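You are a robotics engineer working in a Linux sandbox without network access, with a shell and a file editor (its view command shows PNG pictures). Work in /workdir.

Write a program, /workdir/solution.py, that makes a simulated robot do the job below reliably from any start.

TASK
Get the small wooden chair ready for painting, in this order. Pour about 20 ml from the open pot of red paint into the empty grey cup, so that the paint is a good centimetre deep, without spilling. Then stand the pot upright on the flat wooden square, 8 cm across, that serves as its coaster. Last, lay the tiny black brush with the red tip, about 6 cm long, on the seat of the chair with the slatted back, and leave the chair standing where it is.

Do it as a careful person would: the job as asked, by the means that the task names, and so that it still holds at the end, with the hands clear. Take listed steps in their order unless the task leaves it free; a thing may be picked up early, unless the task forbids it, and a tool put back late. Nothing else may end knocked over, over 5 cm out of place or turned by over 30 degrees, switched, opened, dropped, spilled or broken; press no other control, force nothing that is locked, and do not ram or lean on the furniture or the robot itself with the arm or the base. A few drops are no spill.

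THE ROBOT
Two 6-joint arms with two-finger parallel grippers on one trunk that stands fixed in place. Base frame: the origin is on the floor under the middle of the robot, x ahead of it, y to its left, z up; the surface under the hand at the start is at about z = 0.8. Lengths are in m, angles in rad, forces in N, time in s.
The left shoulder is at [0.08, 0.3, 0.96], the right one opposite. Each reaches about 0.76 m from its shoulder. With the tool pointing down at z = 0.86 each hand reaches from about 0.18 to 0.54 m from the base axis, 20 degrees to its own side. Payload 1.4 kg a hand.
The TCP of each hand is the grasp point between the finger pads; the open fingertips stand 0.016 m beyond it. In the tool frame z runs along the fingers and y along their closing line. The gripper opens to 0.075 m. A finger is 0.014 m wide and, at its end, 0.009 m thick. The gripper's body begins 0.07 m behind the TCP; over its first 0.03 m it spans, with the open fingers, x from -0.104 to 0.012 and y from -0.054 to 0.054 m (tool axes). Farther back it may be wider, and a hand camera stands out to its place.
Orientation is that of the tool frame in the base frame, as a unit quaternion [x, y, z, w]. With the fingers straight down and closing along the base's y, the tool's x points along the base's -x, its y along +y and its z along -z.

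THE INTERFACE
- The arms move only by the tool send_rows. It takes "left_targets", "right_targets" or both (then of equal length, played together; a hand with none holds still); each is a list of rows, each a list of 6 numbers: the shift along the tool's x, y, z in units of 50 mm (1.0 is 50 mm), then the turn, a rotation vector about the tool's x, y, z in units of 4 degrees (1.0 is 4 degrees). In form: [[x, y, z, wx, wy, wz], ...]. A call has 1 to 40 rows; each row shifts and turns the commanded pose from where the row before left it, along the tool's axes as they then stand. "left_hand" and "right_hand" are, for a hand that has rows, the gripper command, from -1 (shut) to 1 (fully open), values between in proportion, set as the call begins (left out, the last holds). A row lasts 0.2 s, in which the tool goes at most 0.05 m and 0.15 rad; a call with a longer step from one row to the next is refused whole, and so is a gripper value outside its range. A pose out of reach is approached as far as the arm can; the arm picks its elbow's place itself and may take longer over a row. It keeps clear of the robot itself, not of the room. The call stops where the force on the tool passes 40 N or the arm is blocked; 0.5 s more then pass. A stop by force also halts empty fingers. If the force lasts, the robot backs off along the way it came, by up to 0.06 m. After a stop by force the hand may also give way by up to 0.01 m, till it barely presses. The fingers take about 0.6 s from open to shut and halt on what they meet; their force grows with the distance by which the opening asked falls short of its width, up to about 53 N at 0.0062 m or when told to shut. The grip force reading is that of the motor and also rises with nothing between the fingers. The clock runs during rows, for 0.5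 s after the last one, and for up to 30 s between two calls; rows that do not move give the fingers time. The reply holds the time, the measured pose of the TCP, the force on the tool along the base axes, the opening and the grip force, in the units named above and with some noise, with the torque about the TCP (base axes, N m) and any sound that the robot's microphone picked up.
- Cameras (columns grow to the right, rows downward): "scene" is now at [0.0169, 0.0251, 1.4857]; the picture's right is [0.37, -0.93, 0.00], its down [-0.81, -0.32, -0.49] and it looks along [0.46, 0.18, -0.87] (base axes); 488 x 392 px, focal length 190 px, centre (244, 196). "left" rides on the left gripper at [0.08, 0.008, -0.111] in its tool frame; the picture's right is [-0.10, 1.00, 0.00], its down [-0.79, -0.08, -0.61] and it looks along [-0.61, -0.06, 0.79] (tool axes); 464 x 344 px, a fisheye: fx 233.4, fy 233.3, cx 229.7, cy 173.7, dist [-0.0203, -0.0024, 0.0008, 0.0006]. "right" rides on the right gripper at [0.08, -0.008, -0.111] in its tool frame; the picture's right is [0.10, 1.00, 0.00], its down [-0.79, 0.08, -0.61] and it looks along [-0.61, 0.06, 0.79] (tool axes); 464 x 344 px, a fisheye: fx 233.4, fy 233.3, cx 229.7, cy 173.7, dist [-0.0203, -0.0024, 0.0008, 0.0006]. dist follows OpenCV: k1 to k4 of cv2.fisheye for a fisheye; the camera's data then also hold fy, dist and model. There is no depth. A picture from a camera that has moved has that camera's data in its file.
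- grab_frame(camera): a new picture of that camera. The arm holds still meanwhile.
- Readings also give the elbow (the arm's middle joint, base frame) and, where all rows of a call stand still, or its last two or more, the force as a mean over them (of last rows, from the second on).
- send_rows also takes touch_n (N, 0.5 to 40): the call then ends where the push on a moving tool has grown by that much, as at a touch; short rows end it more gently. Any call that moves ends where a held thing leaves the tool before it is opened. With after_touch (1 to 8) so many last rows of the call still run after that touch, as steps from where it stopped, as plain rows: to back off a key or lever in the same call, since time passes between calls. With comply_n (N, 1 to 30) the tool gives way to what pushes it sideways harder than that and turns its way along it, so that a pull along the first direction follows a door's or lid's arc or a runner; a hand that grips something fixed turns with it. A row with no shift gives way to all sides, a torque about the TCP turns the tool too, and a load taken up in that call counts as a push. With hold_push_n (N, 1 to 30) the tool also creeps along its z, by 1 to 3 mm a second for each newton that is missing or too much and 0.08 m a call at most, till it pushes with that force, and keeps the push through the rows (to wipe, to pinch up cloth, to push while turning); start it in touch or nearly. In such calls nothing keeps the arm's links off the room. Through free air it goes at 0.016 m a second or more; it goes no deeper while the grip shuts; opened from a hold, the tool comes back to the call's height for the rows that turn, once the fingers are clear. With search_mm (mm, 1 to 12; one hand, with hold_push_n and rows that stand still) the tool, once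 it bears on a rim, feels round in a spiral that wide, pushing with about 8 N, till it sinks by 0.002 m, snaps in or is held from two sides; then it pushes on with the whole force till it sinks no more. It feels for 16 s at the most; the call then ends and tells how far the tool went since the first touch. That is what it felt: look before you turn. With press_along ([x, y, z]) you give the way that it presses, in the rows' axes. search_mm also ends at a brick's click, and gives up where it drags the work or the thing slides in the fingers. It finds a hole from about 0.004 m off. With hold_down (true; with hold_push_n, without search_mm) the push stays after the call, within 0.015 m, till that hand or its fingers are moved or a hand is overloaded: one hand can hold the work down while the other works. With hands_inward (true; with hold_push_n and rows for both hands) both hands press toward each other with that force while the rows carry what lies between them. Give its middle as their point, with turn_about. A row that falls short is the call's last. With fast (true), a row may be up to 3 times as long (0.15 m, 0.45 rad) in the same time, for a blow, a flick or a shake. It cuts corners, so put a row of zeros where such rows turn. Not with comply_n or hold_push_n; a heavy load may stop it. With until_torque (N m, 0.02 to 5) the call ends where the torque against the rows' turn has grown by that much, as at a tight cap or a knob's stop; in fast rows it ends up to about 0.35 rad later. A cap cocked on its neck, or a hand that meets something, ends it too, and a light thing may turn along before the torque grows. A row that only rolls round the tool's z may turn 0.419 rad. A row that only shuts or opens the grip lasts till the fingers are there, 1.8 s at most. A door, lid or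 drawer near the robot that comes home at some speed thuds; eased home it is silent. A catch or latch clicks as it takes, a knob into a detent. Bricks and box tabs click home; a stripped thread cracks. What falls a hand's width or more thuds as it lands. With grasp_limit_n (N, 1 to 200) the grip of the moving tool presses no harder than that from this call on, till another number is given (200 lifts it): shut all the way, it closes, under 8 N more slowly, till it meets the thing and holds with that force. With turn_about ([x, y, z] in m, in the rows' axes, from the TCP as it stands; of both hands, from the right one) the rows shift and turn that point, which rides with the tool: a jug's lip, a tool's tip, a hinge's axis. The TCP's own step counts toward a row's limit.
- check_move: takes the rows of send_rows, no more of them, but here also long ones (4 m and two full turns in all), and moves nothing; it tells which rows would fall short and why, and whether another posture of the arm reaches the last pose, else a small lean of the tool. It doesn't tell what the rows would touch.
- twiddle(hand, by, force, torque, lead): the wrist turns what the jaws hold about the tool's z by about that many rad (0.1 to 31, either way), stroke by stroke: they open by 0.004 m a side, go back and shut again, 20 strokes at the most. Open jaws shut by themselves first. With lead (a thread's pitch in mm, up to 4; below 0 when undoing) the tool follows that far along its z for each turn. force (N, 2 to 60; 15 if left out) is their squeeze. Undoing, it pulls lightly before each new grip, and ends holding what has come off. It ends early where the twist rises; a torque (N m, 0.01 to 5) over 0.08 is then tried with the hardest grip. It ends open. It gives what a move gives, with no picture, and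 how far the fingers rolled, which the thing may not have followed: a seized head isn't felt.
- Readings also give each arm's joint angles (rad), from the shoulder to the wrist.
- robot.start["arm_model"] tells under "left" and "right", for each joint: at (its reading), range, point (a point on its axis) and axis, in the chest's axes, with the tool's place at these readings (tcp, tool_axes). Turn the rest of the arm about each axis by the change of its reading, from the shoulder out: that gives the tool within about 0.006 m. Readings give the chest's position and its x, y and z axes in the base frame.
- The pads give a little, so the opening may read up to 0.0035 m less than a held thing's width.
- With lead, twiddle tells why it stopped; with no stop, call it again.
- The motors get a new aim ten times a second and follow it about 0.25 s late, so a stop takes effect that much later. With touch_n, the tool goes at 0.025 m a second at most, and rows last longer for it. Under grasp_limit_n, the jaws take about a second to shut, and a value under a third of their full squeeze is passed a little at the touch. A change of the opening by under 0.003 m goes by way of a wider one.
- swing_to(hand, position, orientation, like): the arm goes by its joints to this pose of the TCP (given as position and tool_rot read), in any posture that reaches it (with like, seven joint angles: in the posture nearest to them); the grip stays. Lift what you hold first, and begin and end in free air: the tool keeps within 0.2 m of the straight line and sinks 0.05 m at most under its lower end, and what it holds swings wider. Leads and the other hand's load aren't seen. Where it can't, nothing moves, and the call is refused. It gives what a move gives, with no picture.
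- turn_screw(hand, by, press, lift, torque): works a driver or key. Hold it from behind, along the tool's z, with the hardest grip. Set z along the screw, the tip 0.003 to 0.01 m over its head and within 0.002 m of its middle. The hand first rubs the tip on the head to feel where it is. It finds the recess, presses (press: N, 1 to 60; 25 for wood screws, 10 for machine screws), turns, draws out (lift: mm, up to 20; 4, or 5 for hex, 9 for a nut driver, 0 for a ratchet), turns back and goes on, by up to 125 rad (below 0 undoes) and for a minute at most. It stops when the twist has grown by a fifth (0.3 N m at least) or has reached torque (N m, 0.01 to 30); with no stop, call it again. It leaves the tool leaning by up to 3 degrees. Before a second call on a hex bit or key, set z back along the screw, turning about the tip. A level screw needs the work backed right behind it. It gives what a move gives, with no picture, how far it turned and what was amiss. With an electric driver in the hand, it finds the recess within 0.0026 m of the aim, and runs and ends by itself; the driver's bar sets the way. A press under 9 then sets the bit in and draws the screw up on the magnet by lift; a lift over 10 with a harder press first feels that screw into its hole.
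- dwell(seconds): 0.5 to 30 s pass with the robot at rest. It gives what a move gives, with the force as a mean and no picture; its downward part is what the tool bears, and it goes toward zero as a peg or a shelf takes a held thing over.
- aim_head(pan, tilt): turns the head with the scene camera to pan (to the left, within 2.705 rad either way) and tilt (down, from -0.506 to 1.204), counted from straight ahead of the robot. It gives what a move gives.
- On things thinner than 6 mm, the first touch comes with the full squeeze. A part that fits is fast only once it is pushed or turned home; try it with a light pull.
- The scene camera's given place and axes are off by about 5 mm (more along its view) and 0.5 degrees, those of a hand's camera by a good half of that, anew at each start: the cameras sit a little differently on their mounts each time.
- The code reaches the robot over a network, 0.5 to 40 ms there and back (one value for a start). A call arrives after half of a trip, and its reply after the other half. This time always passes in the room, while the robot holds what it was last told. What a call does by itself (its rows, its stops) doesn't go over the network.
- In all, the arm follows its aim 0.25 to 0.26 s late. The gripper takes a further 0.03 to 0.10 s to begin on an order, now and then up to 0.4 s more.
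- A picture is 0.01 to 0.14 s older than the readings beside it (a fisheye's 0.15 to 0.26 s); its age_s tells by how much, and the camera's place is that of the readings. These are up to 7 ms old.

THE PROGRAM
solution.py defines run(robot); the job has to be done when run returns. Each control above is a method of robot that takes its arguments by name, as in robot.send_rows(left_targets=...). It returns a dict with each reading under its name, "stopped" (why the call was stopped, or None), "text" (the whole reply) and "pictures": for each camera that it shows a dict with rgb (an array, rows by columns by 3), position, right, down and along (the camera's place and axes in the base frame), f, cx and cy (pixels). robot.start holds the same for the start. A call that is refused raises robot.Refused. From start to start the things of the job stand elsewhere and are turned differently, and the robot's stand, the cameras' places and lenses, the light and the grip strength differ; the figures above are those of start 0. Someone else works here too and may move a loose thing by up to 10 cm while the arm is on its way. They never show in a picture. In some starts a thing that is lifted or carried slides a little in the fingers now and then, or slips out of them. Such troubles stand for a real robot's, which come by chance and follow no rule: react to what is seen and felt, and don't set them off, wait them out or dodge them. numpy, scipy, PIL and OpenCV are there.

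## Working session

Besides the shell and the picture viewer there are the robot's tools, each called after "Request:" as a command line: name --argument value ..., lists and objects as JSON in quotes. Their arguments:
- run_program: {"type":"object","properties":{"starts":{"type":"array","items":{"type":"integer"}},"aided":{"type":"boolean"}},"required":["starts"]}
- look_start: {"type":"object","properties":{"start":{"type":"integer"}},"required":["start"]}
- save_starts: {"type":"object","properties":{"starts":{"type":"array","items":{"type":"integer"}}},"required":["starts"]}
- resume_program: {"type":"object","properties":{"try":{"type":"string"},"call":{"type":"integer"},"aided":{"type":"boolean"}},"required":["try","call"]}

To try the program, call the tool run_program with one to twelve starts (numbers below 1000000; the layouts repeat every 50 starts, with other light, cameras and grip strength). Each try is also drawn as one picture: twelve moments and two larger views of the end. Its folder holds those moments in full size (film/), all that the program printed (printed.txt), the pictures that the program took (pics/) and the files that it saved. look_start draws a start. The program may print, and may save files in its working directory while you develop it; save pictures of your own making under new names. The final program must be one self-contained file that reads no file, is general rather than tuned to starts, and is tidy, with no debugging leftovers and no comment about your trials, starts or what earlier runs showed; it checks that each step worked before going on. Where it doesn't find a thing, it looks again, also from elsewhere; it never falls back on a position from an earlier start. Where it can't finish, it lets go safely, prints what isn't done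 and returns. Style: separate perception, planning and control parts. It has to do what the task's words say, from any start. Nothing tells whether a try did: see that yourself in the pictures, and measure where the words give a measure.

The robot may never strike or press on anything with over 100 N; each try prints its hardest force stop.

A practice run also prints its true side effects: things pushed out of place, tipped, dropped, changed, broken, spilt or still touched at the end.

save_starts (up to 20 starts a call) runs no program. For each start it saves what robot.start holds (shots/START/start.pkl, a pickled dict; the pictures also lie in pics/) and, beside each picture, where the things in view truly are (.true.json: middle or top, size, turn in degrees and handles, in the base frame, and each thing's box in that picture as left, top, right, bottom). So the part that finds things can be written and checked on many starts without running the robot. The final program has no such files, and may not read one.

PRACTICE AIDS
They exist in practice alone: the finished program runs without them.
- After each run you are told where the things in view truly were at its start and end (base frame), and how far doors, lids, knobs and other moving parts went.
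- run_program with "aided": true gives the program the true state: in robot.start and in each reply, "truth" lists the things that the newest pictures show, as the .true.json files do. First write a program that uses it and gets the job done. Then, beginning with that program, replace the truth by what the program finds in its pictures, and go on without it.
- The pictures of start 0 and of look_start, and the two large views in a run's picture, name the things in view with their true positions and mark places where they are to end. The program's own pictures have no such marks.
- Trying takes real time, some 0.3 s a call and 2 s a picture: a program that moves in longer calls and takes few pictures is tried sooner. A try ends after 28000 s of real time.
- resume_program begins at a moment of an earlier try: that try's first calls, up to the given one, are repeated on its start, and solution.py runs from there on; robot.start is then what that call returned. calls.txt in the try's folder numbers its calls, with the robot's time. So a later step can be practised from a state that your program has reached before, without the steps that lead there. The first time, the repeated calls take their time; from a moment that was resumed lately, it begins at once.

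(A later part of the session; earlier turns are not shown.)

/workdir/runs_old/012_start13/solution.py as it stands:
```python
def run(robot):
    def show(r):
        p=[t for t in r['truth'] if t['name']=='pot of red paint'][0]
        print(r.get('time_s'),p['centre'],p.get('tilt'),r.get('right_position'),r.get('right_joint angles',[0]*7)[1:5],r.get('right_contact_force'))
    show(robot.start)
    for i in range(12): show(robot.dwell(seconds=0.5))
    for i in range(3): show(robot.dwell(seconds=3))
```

```bash
cd /workdir && sed -n 561,1120p solution.py
```

```text
def balls(centres, radius):
    return np.column_stack([centres, np.full(len(centres), radius)])


@dataclass(eq=False)
class Thing:
    """A kind of thing; its frame stands under its middle, on what it rests on.

    `outline` gives its edges as seen from an eye in that frame, `yaws` are the turns worth
    trying, `least_scores` are the poorest fits to accept from the head and from a hand,
    `colours` tests the colours at `spots`, and `body` is a set of balls that fills it.
    """
    name: str
    outline: callable
    yaws: np.ndarray
    least_scores: tuple
    colours: callable
    spots: np.ndarray
    body: np.ndarray

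    @property
    def middle(self):
        return self.spots[0]


POT = Thing("pot", pot_outline, rad([0]), (0.3, 0.3), pot_colours, patch(0.012, 0.025),
            balls(vector(0.0, 0.0, [0.017, 0.030]), 0.026))
CUP = Thing("cup", cup_outline, rad([0]), (0.55, 0.49), cup_colours,
            np.vstack([disc(0.022, CUP_HEIGHT), disc(0.016, 0.012)]),
            balls(vector(0.0, 0.0, [0.018, 0.034]), 0.029))
COASTER = Thing("coaster", coaster_outline, rad(np.arange(0, 90, 10)), (0.35, 0.3), coaster_colours,
                patch(0.018, COASTER_HEIGHT), balls(patch(0.024, 0.0), 0.018))
BRUSH = Thing("brush", brush_outline, rad(np.arange(0, 360, 10)), (0.47, 0.65), brush_colours,
              patch(0.014, BRUSH_RADIUS),
              balls(vector(np.linspace(-0.025, 0.025, 5), 0.0, BRUSH_RADIUS), 0.005))
CHAIR = Thing("chair", chair_outline, rad(np.arange(0, 360, 12)), (0.3, 0.34), chair_colours,
              patch(0.018, SEAT_HEIGHT),
              balls(np.vstack([patch(0.027, z)[[4, 5, 7, 8]] for z in (0.012, 0.037, 0.062)]
                              + [vector(-0.041, *grid([-0.022, 0.022], [0.09, 0.122, 0.155]))]), 0.022))
THINGS = (POT, CUP, COASTER, BRUSH, CHAIR)


@dataclass
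class Sighting:
    pose: Pose
    score: float
    visible: float

    @property
    def merit(self):
        return self.score * min(self.visible + 0.3, 1.0)


def edge_response(picture, pixels, steps, samples):
    rise = dot(picture.sample(pixels + steps) - picture.sample(pixels - steps), samples[:, 6:9])
    return np.where(rise > 0, rise, -rise * samples[:, 9])


def in_picture(picture, pose, samples):
    """Pixels of the outline samples, and the unit steps across the edges there."""
    pixels = picture.project(pose.points(samples[:, :3]))
    beside = picture.project(pose.points(samples[:, :3] + 0.0005 * samples[:, 3:6]))
    return pixels, unit(beside - pixels)


def numbered(parts):
    return np.vstack(parts), np.repeat(np.arange(len(parts)), [len(part) for part in parts])


def visible_outline(picture, thing, pose):
    """The outline's samples that the picture shows, their parts' numbers, and their share."""
    samples, numbers = numbered(thing.outline(pose.inverse().point(picture.camera.pos)))
    seen = picture.shows(pose.points(samples[:, :3]))
    return samples[seen], numbers[seen], seen.mean()


def outline_score(responses, numbers):
    """From 0 to 1; high only where every part of the outline lies on a matching edge."""
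    means = [np.tanh(responses[..., numbers == n]).mean(axis=-1) for n in np.unique(numbers)]
    return np.exp(np.mean(np.log(np.maximum(means, 0.0) + 0.1), axis=0)) - 0.1


def judge(picture, thing, pose):
    samples, numbers, share = visible_outline(picture, thing, pose)
    if share < 0.2:
        return Sighting(pose, 0.0, share)
    pixels, normals = in_picture(picture, pose, samples)
    responses = edge_response(picture, pixels, 1.2 * normals, samples)
    return Sighting(pose, outline_score(responses, numbers), share)


def fit(picture, thing, pose, spread, prior=None, reaches=(5, 4, 3, 2, 2, 2)):
    """Pulls the outline onto the nearest matching edges. `spread` tells how far the pose
    may differ from the prior: along the thing's x, y and z, and in turns about them."""
    prior = prior or pose
    axes = np.kron(np.eye(2), prior.rot)
    stiffness = 1 / np.square(spread)
    if len(thing.yaws) == 1:
        stiffness[5] = 1e8
    for reach in reaches:
        samples, _, share = visible_outline(picture, thing, pose)
        if share < 0.2:
            break
        pixels, normals = in_picture(picture, pose, samples)
        offsets = np.arange(-reach, reach + 0.1, 0.25)
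        probes = pixels + offsets[:, None, None] * normals
        responses = edge_response(picture, probes, normals, samples)
        best = np.argmax(responses * np.exp(-0.5 * (offsets[:, None] / reach) ** 2), axis=0)
        near = np.abs(offsets[:, None] - offsets[best]) <= 1.0
        mass = near * np.maximum(responses, 1e-3) ** 4
        found = (mass * offsets[:, None]).sum(axis=0) / mass.sum(axis=0)
        trust = 0.25 * np.tanh(np.maximum(responses[best, np.arange(len(best))], 0.0))

        pivot = pose.point(thing.middle)
        nudges = 1e-4 * axes.T
        nudged = Pose(pivot + nudges[:, :3], turn(nudges[:, 3:])) @ pose.shifted(-pivot)
        slopes = dot(picture.project(nudged.points(samples[:, :3])) - pixels, normals).T / 1e-4
        drift = np.append(pivot - prior.point(thing.middle), turn_vector(pose.rot @ prior.rot.T)) @ axes
        step = np.zeros(6)
        for _ in range(4):
            weights = trust / (1 + ((found - slopes @ step) / (0.3 * reach)) ** 2)
            step = np.linalg.solve(slopes.T @ (weights[:, None] * slopes) + np.diag(stiffness),
                                   slopes.T @ (weights * found) - stiffness * drift)
        step = axes @ step
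        pose = Pose(pivot + step[:3], turn(step[3:])) @ pose.shifted(-pivot)
    return judge(picture, thing, pose)


def search(picture, thing, places, rotations, spread, count, apart):
    """Tries the outline at all places in all rotations and fits the best few, best first."""
    eye, middle = picture.camera.pos, np.median(places, axis=0)
    width = np.clip(0.002 / picture.pixel_size(middle), 1.2, 3.0)
    bearings = wrap(azimuth_of(eye - places) - azimuth_of(eye - middle))
    facing = yawed(bearings * (np.ptp(places, axis=0).max() > 0.15))
    scores = np.zeros((len(rotations), len(places)))
    for index, rot in enumerate(rotations):
        parts = [part[::len(part) // 25 + 1] for part in thing.outline(rot.T @ (eye - middle))]
        samples, numbers = numbered(parts)
        pixels, normals = in_picture(picture, Pose(places, facing @ rot), samples)
        scores[index] = outline_score(edge_response(picture, pixels, width * normals, samples), numbers)
    sightings = []
    while scores.max() > 0 and len(sightings) < count:
        index, best = np.unravel_index(np.argmax(scores), scores.shape)
        sightings.append(fit(picture, thing, Pose(places[best], facing[best] @ rotations[index]),
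                             spread, reaches=(1.5 * width + 0.2,) * 3 + (2, 2)))
        turned = norm(turn_vector(rotations @ rotations[index].T))
        scores[norm(places - places[best]) + 0.02 * turned[:, None] < apart] = 0.0
    return sorted(sightings, key=lambda sighting: -sighting.merit)


def best_near(picture, thing, expected, reach, spread, turns=(0.0,)):
    """The best sighting within `reach` of where the thing is expected, however poor it is."""
    frame = align(UP, unit(picture.camera.pos - expected.point(thing.middle)))
    across = np.arange(-reach, reach + 0.001, 0.002)
    offsets = vector(*grid(across, across, 0.0))
    offsets = offsets[norm(offsets) < reach + 0.001]
    rotations, found = yawed(np.array(turns)) @ expected.rot, []
    for depth in [0.0, -reach / 2, reach / 2] if reach > 0.025 and thing is not BRUSH else [0.0]:
        places = expected.pos + (offsets + depth * UP) @ frame.T
        found += search(picture, thing, places, rotations, spread, 5, 0.0035)
    found = sorted(found, key=lambda sighting: -sighting.merit)[:6]
    found = [fit(picture, thing, s.pose, spread, expected, reaches=(3, 2, 2)) for s in found]
    return max(found, default=Sighting(expected, 0.0, 0.0), key=lambda sighting: sighting.merit * np.exp(
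        -(angle_between(sighting.pose.axis(2), expected.axis(2)) / 0.3) ** 2))


def track(picture, thing, expected, reach, spread, turns=(0.0,)):
    """The thing's sighting near where it is expected, or None. A narrow search may ask for less."""
    best = best_near(picture, thing, expected, reach, spread, turns)
    least = thing.least_scores[picture.from_hand] * np.interp(reach, [0.012, 0.024], [0.8, 1.0])
    return best if best.score > least else None


def has_colours(picture, thing, places, test):
    return test(picture.sample(picture.project(places[..., None, :] + thing.spots)))


def likely_places(picture, thing, places, test):
    places = places[picture.shows(places + thing.middle)]
    return places[has_colours(picture, thing, places, test)]


def coloured_right(picture, thing, sighting, test):
    near = vector([0, -1, 1, 0, 0], [0, 0, 0, -1, 1], 0) * 0.002
    return has_colours(picture, thing, sighting.pose.pos + near, test).any()


def candidates(picture, thing, test):
    """The head's sightings of the thing anywhere on the table, where the colours pass the test."""
    places = likely_places(picture, thing, table_points(0.004), test)
    found = search(picture, thing, places, yawed(thing.yaws), ON_TABLE, 8, 0.015) if len(places) else []
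    return [sighting for sighting in found if coloured_right(picture, thing, sighting, test)]


def close_candidates(picture, thing, spot, radius):
    """A hand's sightings of the thing round a spot. The outline changes much from place to
    place, so the search goes tile by tile, and at three heights, since the table's is in doubt."""
    area = table_points(0.003 if thing is BRUSH else 0.004)
    area = area[(norm(area[:, :2] - spot) < radius) & (norm(area - picture.camera.pos) < 0.9 * CLOSE_RANGE)]
    test, found = close_cup_colours if thing is CUP else thing.colours, []
    for height in [0.0] if thing is BRUSH else [0.0, -0.016, 0.016]:
        places = likely_places(picture, thing, area + height * UP, test)
        tiles = np.round((places[:, :2] - spot) / 0.1) @ [1, 10]
        for tile in np.unique(tiles):
            found += search(picture, thing, places[tiles == tile], yawed(thing.yaws), FROM_HAND,
                            4 if thing is CHAIR else 2, 0.008)
    found = sorted(found, key=lambda sighting: -sighting.merit)[:10]
    found = [fit(picture, thing, s.pose, FROM_HAND, on_table(*s.pose.pos[:2], s.pose.yaw)) for s in found]
    return [s for s in found if s.visible > 0.7 and s.pose.tilt < rad(9) and abs(s.pose.pos[2] - TABLE_Z) < 0.033
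            and has_colours(picture, thing, s.pose.pos, test)]


def brush_on_seat(picture, chair):
    """The brush's pose in the chair's frame if a hand's picture shows it on the seat, else None.
    The seat is darker than the table, so the contrasts are measured against its brightness."""
    places = chair.points(vector(*grid(*[np.arange(-half, half, 0.0025) for half in SEAT_HALF]), SEAT_HEIGHT))
    picture = picture.brightened(0.8 / np.median(-picture.sample(picture.project(places)) @ DARK))
    found = search(picture, BRUSH, places, chair.rot @ yawed(BRUSH.yaws), ON_TABLE, 6, 0.005)
    return chair.inverse() @ found[0].pose if found and found[0].merit > 0.62 else None


def body_balls(poses, without=(), margin=0.0):
    return sum((Balls(pose.points(thing.body[:, :3]), thing.body[:, 3] + margin)
                for thing, pose in poses.items() if thing not in without), NO_BALLS)


def assign(eye, options, settled):
    """The best sighting for as many things as can have one, with no thing inside or behind another."""
    def apart(one, other):
        if {one[0], other[0]} == {POT, COASTER}:
            return True
        if BRUSH not in (one[0], other[0]) and norm((one[1].pos - other[1].pos)[:2]) < 0.045:
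            return False
        middle, body = one[1].point(one[0].middle), body_balls(dict([other]))
        return body.distance(middle) > 0 and (other[0] is BRUSH or not body.hide(middle, eye))

    def worth(choice):
        chosen = [(thing, s) for thing, s in zip(options, choice) if s]
        placed = [(thing, s.pose) for thing, s in chosen]
        pairs = itertools.chain(itertools.permutations(placed, 2), itertools.product(placed, settled))
        return sum(s.merit for _, s in chosen) if all(apart(*pair) for pair in pairs) else -1.0

    best = max(itertools.product(*[found[:4] + [None] for found in options.values()]), key=worth)
    return {thing: s for thing, s in zip(options, best) if s}


def front_edge(picture):
    """How far ahead of the robot the table's bright top begins."""
    ahead = np.arange(0.2, 0.5, 0.002)
    lanes = vector(ahead[:, None], np.arange(-0.1, 0.3, 0.02), TABLE_Z)
    light = np.median(-picture.sample(picture.project(lanes)) @ DARK, axis=1)
    return ahead[2:-2][np.argmax(light[4:] - light[:-4])]


class Ground:
    """The table as the head camera shows it: where it begins and is bare, and what else may stand on it.
    Whatever is neither bare table nor a known thing counts as up to 0.1 m high."""

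    STEP = 0.01

    def __init__(self, picture, known):
        light = (-picture.colours @ DARK).astype(np.float32)
        tint = np.maximum(np.abs(picture.colours @ RED) / 0.05, np.abs(picture.colours @ WARM) / 0.08)
        bare = tint < np.interp(picture.glare, [0.0, 0.25], [1.0, 1.6])
        bare &= (light > 0.45) & (ndimage.morphological_gradient(light, size=3) < 0.16)
        bare = ndimage.binary_opening(bare, iterations=2).astype(np.float32)

        cells = table_points(self.STEP)
        cells = cells.reshape(len(np.unique(cells[:, 0])), -1, 3)
        voxels = cells[:, :, None] + np.arange(11)[:, None] * self.STEP * UP
        on_bare = picture.sample(picture.project(voxels), bare) > 0.5
        shown = picture.shows(voxels)
        free = on_bare[..., 0] & shown[..., 0]
        patches = ndimage.label(free)[0]
        free = patches == np.argmax(np.bincount(patches[free]))

        eye = picture.camera.pos
        solid = np.logical_and.accumulate(~on_bare & shown & ~known.hide(2 * voxels - eye, eye), axis=2)
        beyond_front_edge = np.logical_or.accumulate(free, axis=0)
        standing = ndimage.binary_opening(solid[..., 1] & beyond_front_edge, np.ones((2, 2)))
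        solid = np.pad(solid & standing[..., None], [(0, 0), (0, 0), (0, 20)])
        self.cells, self.front = cells, front_edge(picture)
        self.bare_radius = self.STEP * ndimage.distance_transform_edt(np.pad(free, 1))[1:-1, 1:-1]
        self.field = self.STEP * ndimage.distance_transform_edt(~solid)

    def distance(self, points):
        index = np.moveaxis((points - self.cells[0, 0]) / self.STEP, -1, 0)
        return ndimage.map_coordinates(self.field, index, order=1, mode="nearest")

    def bare_places(self, radius):
        return self.cells[::3, ::3][self.bare_radius[::3, ::3] >= radius]


def inner_radius(depth):
    """The radius of the cup's inside at a depth of paint."""
    return CUP_FLOOR[0] + (CUP_MOUTH - CUP_FLOOR[0]) * depth / (CUP_HEIGHT - CUP_FLOOR[1])


def millilitres(depth):
    low, high = inner_radius(0.0), inner_radius(depth)
    return 1e6 * np.pi * depth * (low ** 2 + low * high + high ** 2) / 3


def paint_depth(picture, cup):
    """How deep the paint in the cup is, from its line on the far wall; None where that is hidden."""
    eye = cup.inverse().point(picture.camera.pos)
    blur = max(3, round(0.8 * picture.pixel_size(cup.pos) / 0.0005))
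    depths = 0.0005 * np.arange(-3 - blur, 57 + blur)[:, None, None]
    wall = inner_radius(depths) * arc(1.0, 0.0, azimuth_of(eye) + np.pi, 1.1, 25)
    wall = wall + (CUP_FLOOR[1] + depths) * UP
    at_mouth = wall + (eye - wall) * (CUP_HEIGHT - wall[..., 2:]) / (eye[2] - wall[..., 2:])
    seen = (norm(at_mouth[..., :2]) < CUP_MOUTH - 0.001) & picture.shows(cup.points(wall))
    colours = picture.sample(picture.project(cup.points(wall)))
    redness = colours @ RED / (colours[..., 0] + 0.1)
    below, above = slice(None, -2 * blur), slice(2 * blur, None)
    fall, usable = redness[below] - redness[above], seen[below] & seen[above]
    steps = np.array([np.median(f[u]) if u.sum() >= 6 else np.nan for f, u in zip(fall, usable)])
    if not np.any(steps > 0.15):
        return 0.0 if np.isfinite(steps[:12]).any() and np.median(redness[:18][seen[:18]]) < 0.2 else None
    weights = np.nan_to_num(steps - 0.75 * np.nanmax(steps)).clip(0.0)
    weights[np.abs(np.arange(len(steps)) - np.nanargmax(steps)) > blur + 2] = 0.0
    return float(weights @ depths[blur:-blur].ravel() / weights.sum())


# How far a fit may move a pose: along x, y and z, and in turns about them.
ON_TABLE = np.array([0.05, 0.05, 1e-5, 1e-4, 1e-4, 1.0])
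FROM_HAND = np.array([0.03, 0.03, 0.012, 0.06, 0.06, 0.5])
IN_HAND = np.array([0.005, 0.003, 0.005, 0.04, 0.1, 0.1])
SMALL_TURNS = rad([0, -12, 12])


class Scene:
    """Where the things stand that are in no hand, and what else is on the table.

    `marks` are the sightings by which the head found things. `corrections` holds, for each
    thing and arm, how that arm's readings were seen to err beside the thing. `chair_range`
    is the space to keep out of while the chair's place is not known.
    """

    def __init__(self):
        self.poses, self.marks = {}, {}
        self.corrections = {thing: {} for thing in THINGS}
        self.tests = {thing: thing.colours for thing in THINGS}
        self.doubted = []
        self.ground = None
        self.chair_range = Block(on_table(0.62, 0.0), (0.3, 1.0, CHAIR_HEIGHT + 0.01))

    def place(self, thing, pose):
        self.poses[thing] = Pose(pose.pos, yawed(pose.yaw))
        self.corrections[thing] = {}

    def forget(self, thing):
        self.corrections[thing] = {}
        self.marks.pop(thing, None)
        self.poses.pop(thing, None)

    def doubt(self, thing):
        """Forgets a thing that a closer look did not find, and trusts the head's sighting less."""
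        if thing in self.marks:
            self.doubted.append((thing, self.marks[thing].pose))
        self.forget(thing)

    def follow(self, picture):
        """Follows the things in the head's picture, and forgets those that have left their places."""
        for thing, pose in list(self.poses.items()):
            view, mark = picture.behind(body_balls(self.poses, without=[thing])), self.marks.get(thing)
            if mark is None:
                sighting = track(view, thing, pose, 0.024 if thing is BRUSH else 0.036, ON_TABLE)
                if sighting and sighting.visible > 0.9 and coloured_right(view, thing, sighting, self.tests[thing]):
                    self.marks[thing] = sighting
                    self.place(thing, Pose(vector(*sighting.pose.pos[:2], pose.pos[2]), pose.rot))
                continue
            sighting = fit(view, thing, mark.pose, ON_TABLE, reaches=(3, 2, 2))
            shift = (sighting.pose.pos - mark.pose.pos) * [1, 1, 0]
            covered = thing is COASTER and self.off_coaster() < COASTER_HALF[0]
            if sighting.visible > 0.7 and sighting.score < 0.55 * mark.score and not covered:
                self.forget(thing)
            elif sighting.visible > 0.6 and sighting.score > 0.75 * mark.score and norm(shift) > 0.004:
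                mark.pose = sighting.pose
                self.place(thing, pose.shifted(shift))

    def credit(self, thing, pose):
        """How likely a place is: things for the job are within reach, and not where they were missed."""
        doubts = sum(thing is other and norm(place.pos - pose.pos) < 0.02 for other, place in self.doubted)
        distance = min(norm((pose.pos - shoulder_axis(side))[:2]) for side in SIDES)
        return 0.6 ** doubts * np.interp(distance, [0.66, 0.78], [1.0, 0.6])

    def options(self, picture, thing, spot, radius):
        """The sightings that may be the thing, best first. One on which hand and head agree counts more."""
        if not picture.from_hand:
            found = [replace(s, score=s.score * self.credit(thing, s.pose))
                     for s in candidates(picture, thing, self.tests[thing])]
        elif thing is CHAIR and thing in self.marks:
            agreed = best_near(picture, thing, self.marks[thing].pose, 0.04, FROM_HAND, SMALL_TURNS)
            found = [replace(agreed, score=1.15 * agreed.score)]
            if agreed.merit < 0.5:
                found += close_candidates(picture, thing, spot, radius)
        else:
            found = close_candidates(picture, thing, spot, radius)
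        found = [s for s in found if s.merit > thing.least_scores[picture.from_hand]]
        return sorted(found, key=lambda sighting: -sighting.merit)

    def seek(self, picture, things, spot=None, radius=None):
        """Looks for the things: with the head all over the table, with a hand round a spot. The hand
        is surer of what a thing is and of how it is turned, the head of its place among the others."""
        options = {thing: self.options(picture, thing, spot, radius) for thing in things}
        eye = picture.camera.pos
        for thing, sighting in assign(eye, options, list(self.poses.items())).items():
            if not picture.from_hand:
                self.marks[thing] = sighting
            elif thing in self.marks and norm(self.marks[thing].pose.pos - sighting.pose.pos) > 0.06:
                self.doubt(thing)
            self.place(thing, on_table(*self.marks.get(thing, sighting).pose.pos[:2], sighting.pose.yaw))
            if thing is CHAIR and picture.from_hand:
                self.chair_range = Post(sighting.pose.pos, 0.18, CHAIR_HEIGHT + 0.01)
        if POT in things and self.off_coaster() < COASTER_HALF[0]:
            ray = eye - self.poses[POT].pos
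            self.place(POT, self.poses[POT].shifted(COASTER_HEIGHT * ray / ray[2]))

    def off_coaster(self):
        """How far the pot stands from the coaster's middle."""
        if POT not in self.poses or COASTER not in self.poses:
            return np.inf
        return norm((self.poses[POT].pos - self.poses[COASTER].pos)[:2])

    def map_ground(self, picture):
        self.ground = Ground(picture, body_balls(self.poses, margin=0.012))


# ======================================================================================
# Planning: what is in the way, and where the hands go
# ======================================================================================

def hand_balls(opening):
    """Balls (x, y, z, radius) in the tool frame that outline the fingers and the hand."""
    half = opening / 2
    finger = [(0.0, 0.004, 0.010, 0.006), (-0.002, 0.004, -0.002, 0.008),
              (-0.005, 0.005, -0.017, 0.011), (0.001, 0.007, -0.035, 0.010),
              (-0.022, 0.006, -0.036, 0.010), (0.003, 0.008, -0.052, 0.011),
              (-0.022, 0.008, -0.056, 0.010), (-0.045, 0.008, -0.056, 0.010),
              (-0.070, 0.008, -0.064, 0.009), (0.005, 0.010, -0.068, 0.010)]
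    balls = [(x, s * (half + y), z, r) for x, y, z, r in finger for s in (-1, 1)]
    balls += [(x, 0.0, z, 0.010) for x, z in ((-0.022, -0.038), (-0.045, -0.056), (-0.01, -0.056))]
    wide = max(half + 0.004, 0.029)
    balls += [(x, y, -0.083, 0.014) for x in (-0.091, -0.068, -0.046, -0.024, -0.001)
              for y in (-wide, -wide / 3, wide / 3, wide)]
    balls += [(-HAND_OFFSET, 0.0, z, 0.032) for z in (-0.12, -0.15, -0.18)]
    balls += [(-0.088, 0.0, -0.118, 0.021), (0.087, 0.0, -0.119, 0.021)]
    balls += [(x, 0.0, -0.124, 0.009) for x in (0.02, 0.04, 0.06)]
    return np.array(balls)


def hand_screens(tool, opening):
    """The hand as it may hide things from its camera, whose place on it is not quite known."""
    hand = hand_balls(opening)
    doubt = np.interp(hand[:, 2], [-0.05, 0.0], [0.003, 0.0])
    centres = hand[:, :3] + vector(0.0, doubt * np.sign(hand[:, 1]), 0.0)
    return Balls(tool.points(centres), hand[:, 3] + doubt + 0.002)


FINGER_BALLS = 6
NO_LOAD = np.zeros((0, 4))


def robot_balls(side, joints, opening, load=NO_LOAD):
    """Centres and radii of the balls of the load, the hand and the arm, in this order."""
    tool, shoulder, elbow, wrist, yaw_axis = arm_chain(side, joints)
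    local = np.vstack([load, hand_balls(opening)])
    hub = tool.point([-HAND_OFFSET, 0.0, -HAND_LENGTH])
    links = [(hub - 0.07 * yaw_axis, 0.041), (wrist, 0.045), (wrist - 0.04 * yaw_axis, 0.035)]
    links += [(wrist + k * (elbow - wrist), 0.045) for k in (0.2, 0.4, 0.6, 0.8)]
    links += [(elbow + k * (shoulder - elbow), 0.055) for k in (0.0, 0.2, 0.4)]
    centres = np.concatenate([tool.points(local[:, :3]),
                              np.stack([centre for centre, _ in links], axis=-2)], axis=-2)
    return centres, np.concatenate([local[:, 3], [radius for _, radius in links]])


class TableTop:
    @staticmethod
    def distance(points):
        return points[..., 2] - TABLE_Z


ROBOT_STAND = [Block(Pose(np.array([-0.1, 0.0, 0.7])), (0.26, 0.5, 0.18)),
               Post(np.zeros(2), 0.08, 1.0)]
WORKSPACE_EDGE = Block(Pose(np.array([0.5, -1.0, 1.0])), (1.0, 0.49, 1.0))


def arm_obstacle(side, joints, opening, load=NO_LOAD):
    """An arm as the other arm has to see it, with room for the errors of both."""
    centres, radii = robot_balls(side, joints, opening, load)
    return Balls(centres, radii + 0.025)


def chair_obstacles(chair):
    """The seat with the legs under it, and the raked back."""
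    seat = Block(chair @ Pose(vector(0.0, 0.0, SEAT_HEIGHT / 2)), SEAT_HALF + (SEAT_HEIGHT / 2,))
    rise = (CHAIR_HEIGHT - SEAT_HEIGHT) / 2
    back = chair @ Pose(vector(-0.040, 0.0, SEAT_HEIGHT + rise), turn([0.0, -0.17, 0.0]))
    return [seat, Block(back, (0.006, SEAT_HALF[1], rise + 0.001))]


@dataclass
class Checker:
    """Measures the room round one arm, with a given opening and load, among obstacles.
    The fingertips and the load may touch the `supports`; the rest of the arm may not.
    The shape of the `clutter` is only a guess, so it makes the room scant but never nil.
    `correction` takes a planned pose to the one that the arm would read there."""
    side: str
    obstacles: list
    supports: list
    clutter: Ground
    opening: float
    load: np.ndarray
    correction: Pose

    def clearance(self, joints, offset=0.0):
        centres, radii = robot_balls(self.side, joints, self.opening, self.load)
        centres = centres - offset
        skip = len(self.load) + FINGER_BALLS
        gaps = [(shape.distance(centres) - radii).min(axis=-1) for shape in self.obstacles]
        gaps += [(shape.distance(centres) - radii)[..., skip:].min(axis=-1) for shape in self.supports]
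        if self.clutter:
            gaps.append(np.maximum((self.clutter.distance(centres) - radii).min(axis=-1) + 0.005, 0.009))
        return np.min(gaps, axis=0)

    def rate(self, tools, ample=0.02, give=0.0):
        """For a batch of tool poses, from 0 (impossible) to 1 (ample room and reach)."""
        joints = nearest_joints(self.side, tools)
        slack = reach_slack(self.side, tools, give)
        if self.correction:
            slack = np.minimum(slack + 0.005, reach_slack(self.side, self.correction @ tools, give))
        rating = np.tanh(np.maximum(slack, 0.0) / (0.018 + 2 * give))
        reachable = np.flatnonzero(rating)
        for first in range(0, len(reachable), 1000):
            part = reachable[first:first + 1000]
            rating[part] *= np.tanh(np.maximum(self.clearance(joints[part]) - 0.003, 0.0) / ample)
        return rating


class JointSpace:
    """Paths of a hand that may turn as it likes."""
    scale = np.array([0.45, 0.45, 0.35, 0.22, 0.17, 0.1])
    wander = 1 / scale

    def __init__(self, side):
        self.side = side

    def state(self, pose):
        return inverse(self.side, pose)

    @staticmethod
    def joints(states):
        return states


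class CarrySpace:
    """Paths on which a held vessel stays upright enough: its position, yaw, pitch and roll."""
    scale = np.array([1.0, 1.0, 1.0, 0.12, 0.12, 0.12])
    wander = np.array([1.0, 1.0, 0.7, 6.0, 1.0, 0.0])
```

```bash
cd /workdir && sed -n '1121,1330p;1470,1668p' solution.py
```

```text
    def __init__(self, side, hold):
        self.side, self.hold = side, hold

    def state(self, pose):
        vessel = pose @ self.hold
        return np.append(vessel.pos, Rotation.from_matrix(vessel.rot).as_euler("ZYX"))

    def joints(self, states):
        angles = np.clip(states[:, 3:], [-np.pi, -0.6, -0.2], [np.pi, 0.3, 0.2])
        vessel = Pose(states[:, :3], Rotation.from_euler("ZYX", angles).as_matrix())
        return inverse(self.side, vessel @ self.hold.inverse())


def plan_path(space, checker, start, goal, margin, flare, offset):
    """A joint path between two tool poses that keeps the margin, or None.

    At the ends the room may be as small as it is there; it has to grow by `flare` times the
    distance from them. The search grows two random trees toward each other and then cuts
    the corners of the route it found.
    """
    ends = np.array([space.state(start), space.state(goal)])
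    end_joints = space.joints(ends)
    end_room = np.minimum(checker.clearance(end_joints, offset), margin) - 0.003
    least_slack = min(joint_slack(end_joints).min() - 0.001, 0.001)
    random = np.random.default_rng(0)

    def between(a, b):
        return np.linspace(a, b, int(norm((b - a) * space.scale) / 0.012) + 2)

    def allowed(states):
        joints = space.joints(states)
        apart = norm((states[:, None] - ends) * space.scale)
        needed = np.minimum((end_room + flare * apart).min(axis=1), margin)
        return (joint_slack(joints) >= least_slack) & (checker.clearance(joints, offset) >= needed)

    def grow(tree, target):
        """Extends the tree toward the target; returns the new branch and whether it arrived."""
        branch = min(tree, key=lambda b: norm((b[-1] - target) * space.scale))
        states = between(branch[-1], target)
        blocked = np.flatnonzero(~allowed(states))
        count = blocked[0] if len(blocked) else len(states)
        if count > 2 or not len(blocked):
            branch = branch + [states[count - 1]]
            tree.append(branch)
        return branch, not len(blocked)

    trees = [[[ends[0]]], [[ends[1]]]]
    route, arrived = grow(trees[0], ends[1])
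    for attempt in range(0 if arrived else 500):
        first = attempt % 2
        centre = ends[0] + random.random() * (ends[1] - ends[0])
        spread = 0.04 + 0.14 * min(attempt / 100, 1.0)
        near, _ = grow(trees[first], centre + random.normal(size=len(centre)) * spread * space.wander)
        far, arrived = grow(trees[1 - first], near[-1])
        if arrived:
            route = near + far[-2::-1] if first == 0 else far + near[-2::-1]
            break
    if not arrived:
        return None
    path = np.vstack([between(a, b) for a, b in zip(route, route[1:])])
    for _ in range(80 if len(route) > 2 else 0):
        i, j = np.sort(random.choice(len(path), 2, replace=False))
        short = between(path[i], path[j])
        if allowed(short).all():
            path = np.vstack([path[:i], short, path[j + 1:]])
    return space.joints(path)


def plan_rise(side, start, height, most_pitch):
    """Straight up to the height, pitching forward only as far as the wrist needs it,
    and never so far that the arm stretches out."""
    pitches = np.linspace(0.0, most_pitch, 50)
    swing, _, bend = inverse(side, start)[:3]
    across = np.cross(heading(swing), UP)
    path = []
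    for z in np.linspace(start.pos[2], max(height, start.pos[2]), 15):
        poses = Pose(vector(start.pos[0], start.pos[1], z), turn(pitches[:, None] * across) @ start.rot)
        joints = inverse(side, poses)
        usable = np.flatnonzero((joint_slack(joints) > 0.002) & (joints[:, 2] > min(bend - 0.001, 0.55)))
        if not len(usable):
            break
        path.append(joints[usable[0]])
        pitches = pitches[usable[0]:]
    return np.array(path).reshape(-1, 6)


def parked_pose(side, pitch=0.45):
    """Folded and swung outward, out of the head camera's view of the table."""
    swing = {"left": 1.15, "right": -0.2}[side]
    return forward(side, np.array([swing, -0.45, 1.85, min(1.5 - pitch, 1.4), 0.0, 0.0]))


FAR, NEAR = 0.10, 0.045
OPENINGS = {POT: FULL_OPENING, BRUSH: 0.024}
ALL_ROUND = rad(np.arange(-180, 180, 6))
POUR_HEIGHT, LOWEST_CAMERA, RESTING_GIVE = 0.013, 0.04, 0.012
FIRST_DROP_TILT, FULLEST_TILT = rad(41), rad(64)


@dataclass
class Grip:
    """A way of holding a thing: `hold` is its pose in the tool's frame."""
    side: str
    thing: Thing
    hold: Pose
    liking: float = 1.0

    @property
    def load(self):
        return np.column_stack([self.hold.points(self.thing.body[:, :3]), self.thing.body[:, 3]])

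    @property
    def slope(self):
        """How steeply the fingers' closing line runs across the thing."""
        closing = self.hold.inverse().axis(1)
        return np.arctan(closing[2] / closing[1])

    def tool(self, pose):
        return pose @ self.hold.inverse()


def pot_grips(side):
    """From above for pouring, or pitched forward, higher up and less deep, for a long reach."""
    for pitch in (5, 10, 15, 20, 25, 30, 36, 44, 50, 56):
        height, depth = (np.interp(pitch, [20, 56], ends) for ends in ([0.030, 0.034], [0.0, 0.008]))
        tool = Pose(height * UP, tool_rotation(0.0, rad(pitch))) @ Pose(-depth * UP)
        yield Grip(side, POT, tool.inverse())


def brush_grips(side):
    """Across the handle, with the fingertips on the table; best with both equally low.
    For the longest reach the hand takes the handle nearer to its own end of it."""
    pitches = rad([-20, -10, 0, 10, 20, 30, 40, 44])
    for end, pitch, lean in itertools.product(rad([0, 180]), pitches, rad([0, -7, 7])):
        along = np.mean(BRUSH_HANDLE) - np.cos(end) * (0.01 if pitch == pitches[-1] else 0.0)
        tips = Pose(vector(along, 0.0, 0.005 * abs(np.sin(pitch))), turn([lean, 0.0, 0.0]) @ tool_rotation(end, pitch))
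        liking = np.exp(-(lean / 0.2) ** 2 - (pitch / 1.3) ** 2)
        yield Grip(side, BRUSH, (tips @ Pose(-FINGERTIP * UP)).inverse(), liking)


def standoff(side, tools, distance, most_lean):
    """The tools drawn back along their fingers, leaning outward as far as the reach needs it."""
    leans = np.linspace(0.0, most_lean, 5).reshape((-1,) + (1,) * tools.pos.ndim)
    rot = turn(leans * np.cross(heading(inverse(side, tools)[..., 0]), UP)) @ tools.rot
    poses = Pose(tools.pos - distance * rot[..., 2], rot)
    worth = np.minimum(reach_slack(side, poses), 0.008 + 0.15 * distance) - 1e-3 * leans[..., 0]
    return poses[(np.argmax(worth, axis=0), *np.indices(worth.shape[1:]))]


def pouring_pose(grip, cup, azimuth, tilt):
    """The pot, tipped back over the cup. Paint runs from its lip down its wall, so both the
    lip and the edge of the foot below it are kept over the cup's mouth. The pot is held
    higher while nothing runs, and where the hand's camera would come near the table."""
    height = CUP_HEIGHT + POUR_HEIGHT + np.interp(tilt, [rad(30), FIRST_DROP_TILT], [0.012, 0.0])
    pot = Pose(vector(POT_HEIGHT * np.sin(tilt) / 2, 0.0, height), pitched(tilt))
    pot = pot @ Pose(vector(POT_RADIUS, 0.0, 0.0))
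    lift = np.maximum(LOWEST_CAMERA - grip.tool(pot).point(CAMERA_IN_TOOL)[..., 2:], 0.0)
    return Pose(cup.pos, align(UP, cup.axis(2)) @ yawed(azimuth)) @ pot.shifted(lift * UP)


def pot_capacity(tilt):
    """Millilitres that the pot can hold at a tilt."""
    radius, height = POT_INSIDE
    across = np.linspace(-1.0, 1.0, 201)
    depths = np.maximum(height - radius * (across + 1) * np.tan(tilt)[..., None], 0.0)
    return 4e6 * radius ** 2 * np.mean(np.sqrt(1 - across ** 2) * depths, axis=-1)


def tilt_for_more(tilt, amount):
    """The tilt at which so many more millilitres have left the pot than at the given one."""
    tilts = rad(np.arange(80.0, 20.0, -1.0))
    return np.interp(pot_capacity(tilt) - amount, pot_capacity(tilts), tilts)


def thing_obstacles(thing, pose):
    """The shapes of a thing; the first is the one on which something may be set down."""
    if thing is CHAIR:
        return chair_obstacles(pose)
    if thing is COASTER:
        return [Block(pose, COASTER_HALF + (COASTER_HEIGHT,))]
    if thing is BRUSH:
        return [Block(pose, (BRUSH_HALF, BRUSH_RADIUS, 2 * BRUSH_RADIUS))]
    radius, height = (POT_RADIUS, POT_HEIGHT) if thing is POT else (CUP_RADIUS, CUP_HEIGHT)
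    return [Post(pose.pos, radius, height + pose.pos[2] - TABLE_Z)]


class Planner:
    """Chooses grips, places and paths in a scene; every choice is rated from 0 to 1.
    A choice that is made again with `like`, the earlier pose, keeps near that if it can.
    `missed` holds the grips with which the fingers failed to close on their thing."""

    def __init__(self, scene):
        self.scene = scene
        self.missed = []

    def checker(self, side, opening, load=NO_LOAD, without=None, support=None, landmark=None):
        """`support` is TableTop or the thing that the load is to come near."""
        obstacles, supports = ROBOT_STAND + [WORKSPACE_EDGE], []
        (supports if support else obstacles).append(TableTop)
        if CHAIR not in self.scene.poses:
            obstacles.append(self.scene.chair_range)
        for thing, pose in self.scene.poses.items():
            if thing is not without:
                top, *others = thing_obstacles(thing, pose)
                (supports if thing is support else obstacles).append(top)
                obstacles += others
        correction = self.scene.corrections[landmark].get(side) if landmark else None
        return Checker(side, obstacles, supports, self.scene.ground, opening, load, correction)

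                           key=lambda rated: rated[0], default=(0.0, None))
        if rating < 0.4 and takers:
            level = [grip for grip in grips if grip.liking > 0.7 and grip.hold.rot[1, 1] > 0.999]
            users = best_rated([(use(grip)[0], grip) for grip in level], 4)
            relayed, first, pose = self.stopover(thing, takers[:4], users) if users else (0.0, None, None)
            if 0.7 * relayed > rating:
                return first, pose
        return grip if rating > 0.0 else None, None


def best_of(poses, ratings, like=None):
    nearness = 1.0 if like is None else 1.0 + np.exp(-(turn_between(like, poses) / 0.6) ** 2)
    best = np.argmax(ratings * nearness)
    return ratings[best], poses[best]


def best_rated(rated, count):
    return sorted((pair for pair in rated if pair[0] > 0), key=lambda pair: -pair[0])[:count]


# ======================================================================================
# Control: moving the soft arms exactly, gripping and feeling for a surface
# ======================================================================================

class Trouble(Exception):
    """A step did not go as planned; the caller may look again and retry."""


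BRISK, CARRY, GENTLE, TIPPING = 0.028, 0.014, 0.006, 0.0025


class Arm:
    """One arm. Each joint sags under its load and, through friction, trails its command by a
    dead band that grows with that load. The command is therefore led by the sag and by the
    band in the direction of travel; what is left over is learnt on the way as a bias.
    A nearly straight arm sways if its elbow moves fast, so the elbow's step a row is limited.
    `offset` is how far the readings were last seen to lie from the head's view of the scene,
    and `usual_offset` is how far they may be expected to at the next place."""

    SAG = np.array([0.0, 0.005, 0.002, 0.075, 0.06, 0.0])
    BAND = np.array([0.003, 0.004, 0.003, 0.003, 0.004, 0.004])
    BAND_GROWTH = np.array([0.0, 0.0105, 0.009, 0.072, 0.08, 0.0])
    ELBOW_STEP = ([0.5, 1.1], [0.012, 0.1])
    ROW_SHIFT, ROW_TURN, MOST_ROWS = 0.05, rad(4.0), 40
    HELD_OPENING = {POT: (0.040, 0.052), BRUSH: (0.0012, 0.008)}

    def __init__(self, robot, side):
        self.robot, self.side = robot, side
        self.reading = robot.start
        self.command = self.pose
        self.bias, self.excess = np.zeros(6), np.zeros(6)
        self.offset, self.usual_offset = np.zeros(3), np.zeros(3)
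        self.grip = None

    @property
    def pose(self):
        rot = Rotation.from_quat(self.reading[f"{self.side}_tool_rot"]).as_matrix()
        return Pose(np.array(self.reading[f"{self.side}_position"]), rot)

    @property
    def joints(self):
        return inverse(self.side, self.pose)

    @property
    def opening(self):
        return self.reading[f"{self.side}_gripper_width"]

    @property
    def load(self):
        return self.grip.load if self.grip else NO_LOAD

    @property
    def held(self):
        return Balls(self.pose.points(self.load[:, :3]), self.load[:, 3])

    @property
    def holds_pot(self):
        return bool(self.grip) and self.grip.thing is POT

    @property
    def parked(self):
        return np.abs(self.joints - inverse(self.side, parked_pose(self.side)))[:3].max() < 0.1

    def closed_on(self, thing):
        narrowest, widest = self.HELD_OPENING[thing]
        return narrowest < self.opening < widest

    def _sag_and_band(self, joints):
        moment = gravity_load(self.side, joints, 0.25 if self.holds_pot else 0.0)
        return self.bias + self.SAG * moment, self.BAND + self.BAND_GROWTH * np.abs(moment)

    def _lead(self):
        """How far each joint's command is ahead of the joint beyond the sag, and its band."""
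        sag, band = self._sag_and_band(self.joints)
        return inverse(self.side, self.command) - self.joints - sag, band

    def wait(self, seconds):
        self.reading = self.robot.dwell(seconds=seconds)

    def _send(self, rows, **options):
        self.reading = self.robot.send_rows(**{f"{self.side}_targets": rows}, **options)
        fell_short = "out of reach" in self.reading["text"]
        if self.reading["stopped"] or fell_short:
            self.command, self.bias = self.pose, np.zeros(6)
            raise Trouble(f"the {self.side} arm stopped: {self.reading['stopped'] or 'out of reach'}")

    def _command_joints(self, joints):
        """Sends a sequence of commanded joint vectors as rows of tool steps."""
        rows, ends = [], []
        last = self.command
        for pose in (forward(self.side, q) for q in joints):
            twist = turn_vector(last.rot.T @ pose.rot)
            parts = int(max(norm(pose.pos - last.pos) / 0.048, norm(twist) / 0.145)) + 1
            stride = (pose.pos - last.pos) / parts
            for _ in range(parts):
                row = np.concatenate([last.rot.T @ stride / self.ROW_SHIFT,
                                      twist / parts / self.ROW_TURN])
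                last = Pose(last.pos + stride, last.rot @ turn(twist / parts))
                rows.append(row.tolist())
                ends.append(last)
        for first in range(0, len(rows), self.MOST_ROWS):
            batch = rows[first:first + self.MOST_ROWS]
            self._send(batch)
            self.command = ends[first + len(batch) - 1]

    def follow(self, path, pace=BRISK, learning=0.3):
        """Moves along a joint path from where the arm is. `pace` is the longest step a row,
        for the whole path or for each of its points."""
        start = self.joints
        path = np.vstack([start, path])
        if joint_slack(path).min() < min(joint_slack(start), 0.0) - 0.002:
            raise Trouble(f"the way leads out of the {self.side} arm's reach")
        tool = forward(self.side, path)
        stretching = np.abs(np.diff(path[:, 2])) / np.interp(path[1:, 2], *self.ELBOW_STEP)
        strides = np.maximum(norm(np.diff(tool.pos, axis=0)), 0.25 * turn_between(tool[:-1], tool[1:]))
        length = np.concatenate([[0.0], np.cumsum(np.maximum(strides / pace, stretching) + 1e-9)])
        count = int(np.ceil(length[-1])) + 4
        speed = np.minimum(np.minimum(np.arange(1, count + 1) / 2.5, (np.arange(count, 0, -1) / 6) ** 1.5), 1.0)
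        marks = np.cumsum(speed) / speed.sum() * length[-1]
        wanted = np.stack([np.interp(marks, length, path[:, i]) for i in range(6)], axis=1)

        senses = [np.clip(np.divide(*self._lead()), -1.0, 1.0)]
        for stride in np.diff(np.vstack([start, wanted]), axis=0):
            senses.append(np.clip(senses[-1] + np.clip(stride / 0.0015, -1.0, 1.0), -1.0, 1.0))
        sag, band = self._sag_and_band(wanted)
        self._command_joints(np.clip(wanted + sag + senses[1:] * band,
                                     JOINT_LOW - [0.04, 0.04, 0.1, 0.04, 0.04, 0.03], JOINT_HIGH + 0.035))

        lead, band = self._lead()
        beyond = np.abs(lead) > band
        slid = (np.abs(senses[-1]) > 0.99) & (np.abs(self.joints - start) > 0.003)
        excess = lead - band * np.sign(np.where(beyond, lead, senses[-1]))
        self.excess = np.clip(excess, -0.012, 0.012) * (beyond | slid)
        self.bias += learning * self.excess

    def settle(self, goal, tolerance):
        for _ in range(2):
            if norm(self.pose.pos - goal.pos) < tolerance and turn_between(self.pose, goal) < 8 * tolerance:
                break
            self.bias += 0.4 * self.excess
            self.follow([nearest_joints(self.side, goal)], GENTLE)

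    def line(self, goal, pace=CARRY, tolerance=None):
        """Moves the tool straight to the goal, and settles there if a tolerance is given."""
        self.follow(nearest_joints(self.side, straight_line(self.pose, goal))[1:], pace)
        if tolerance:
            self.settle(goal, tolerance)

    def lower_until_touch(self, goal, beyond, lag, step=0.0025):
        """Steps down through the goal till the tool stays `lag` behind; True on such a touch.
        A swaying arm may rise on the way, so it is the lowest height reached that counts."""
        lowest = height = self.pose.pos[2]
        while height > goal.pos[2] - beyond - lag:
            height -= step
            level = Pose(vector(goal.pos[0], goal.pos[1], height), goal.rot)
            self.follow([nearest_joints(self.side, level)], GENTLE, learning=0.0)
            lowest = min(lowest, self.pose.pos[2])
            if lowest - height > lag:
                return True
        return False

    def ease(self, lift):
        """Takes back the command to `lift` above the place where the tool rests."""
        self.follow([nearest_joints(self.side, self.pose.shifted(lift * UP))], GENTLE, learning=0.0)

    def set_opening(self, width):
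        self._send([[0.0] * 6], **{f"{self.side}_hand": float(2 * width / FULL_OPENING - 1)})

    def let_go(self, width):
        self.grip = None
        self.set_opening(width)

    def squeeze(self, force):
        self._send([[0.0] * 6], grasp_limit_n=force, **{f"{self.side}_hand": -1.0})


# ======================================================================================
# The job: looking, fetching, pouring and putting down, each checked before the next
# ======================================================================================
```

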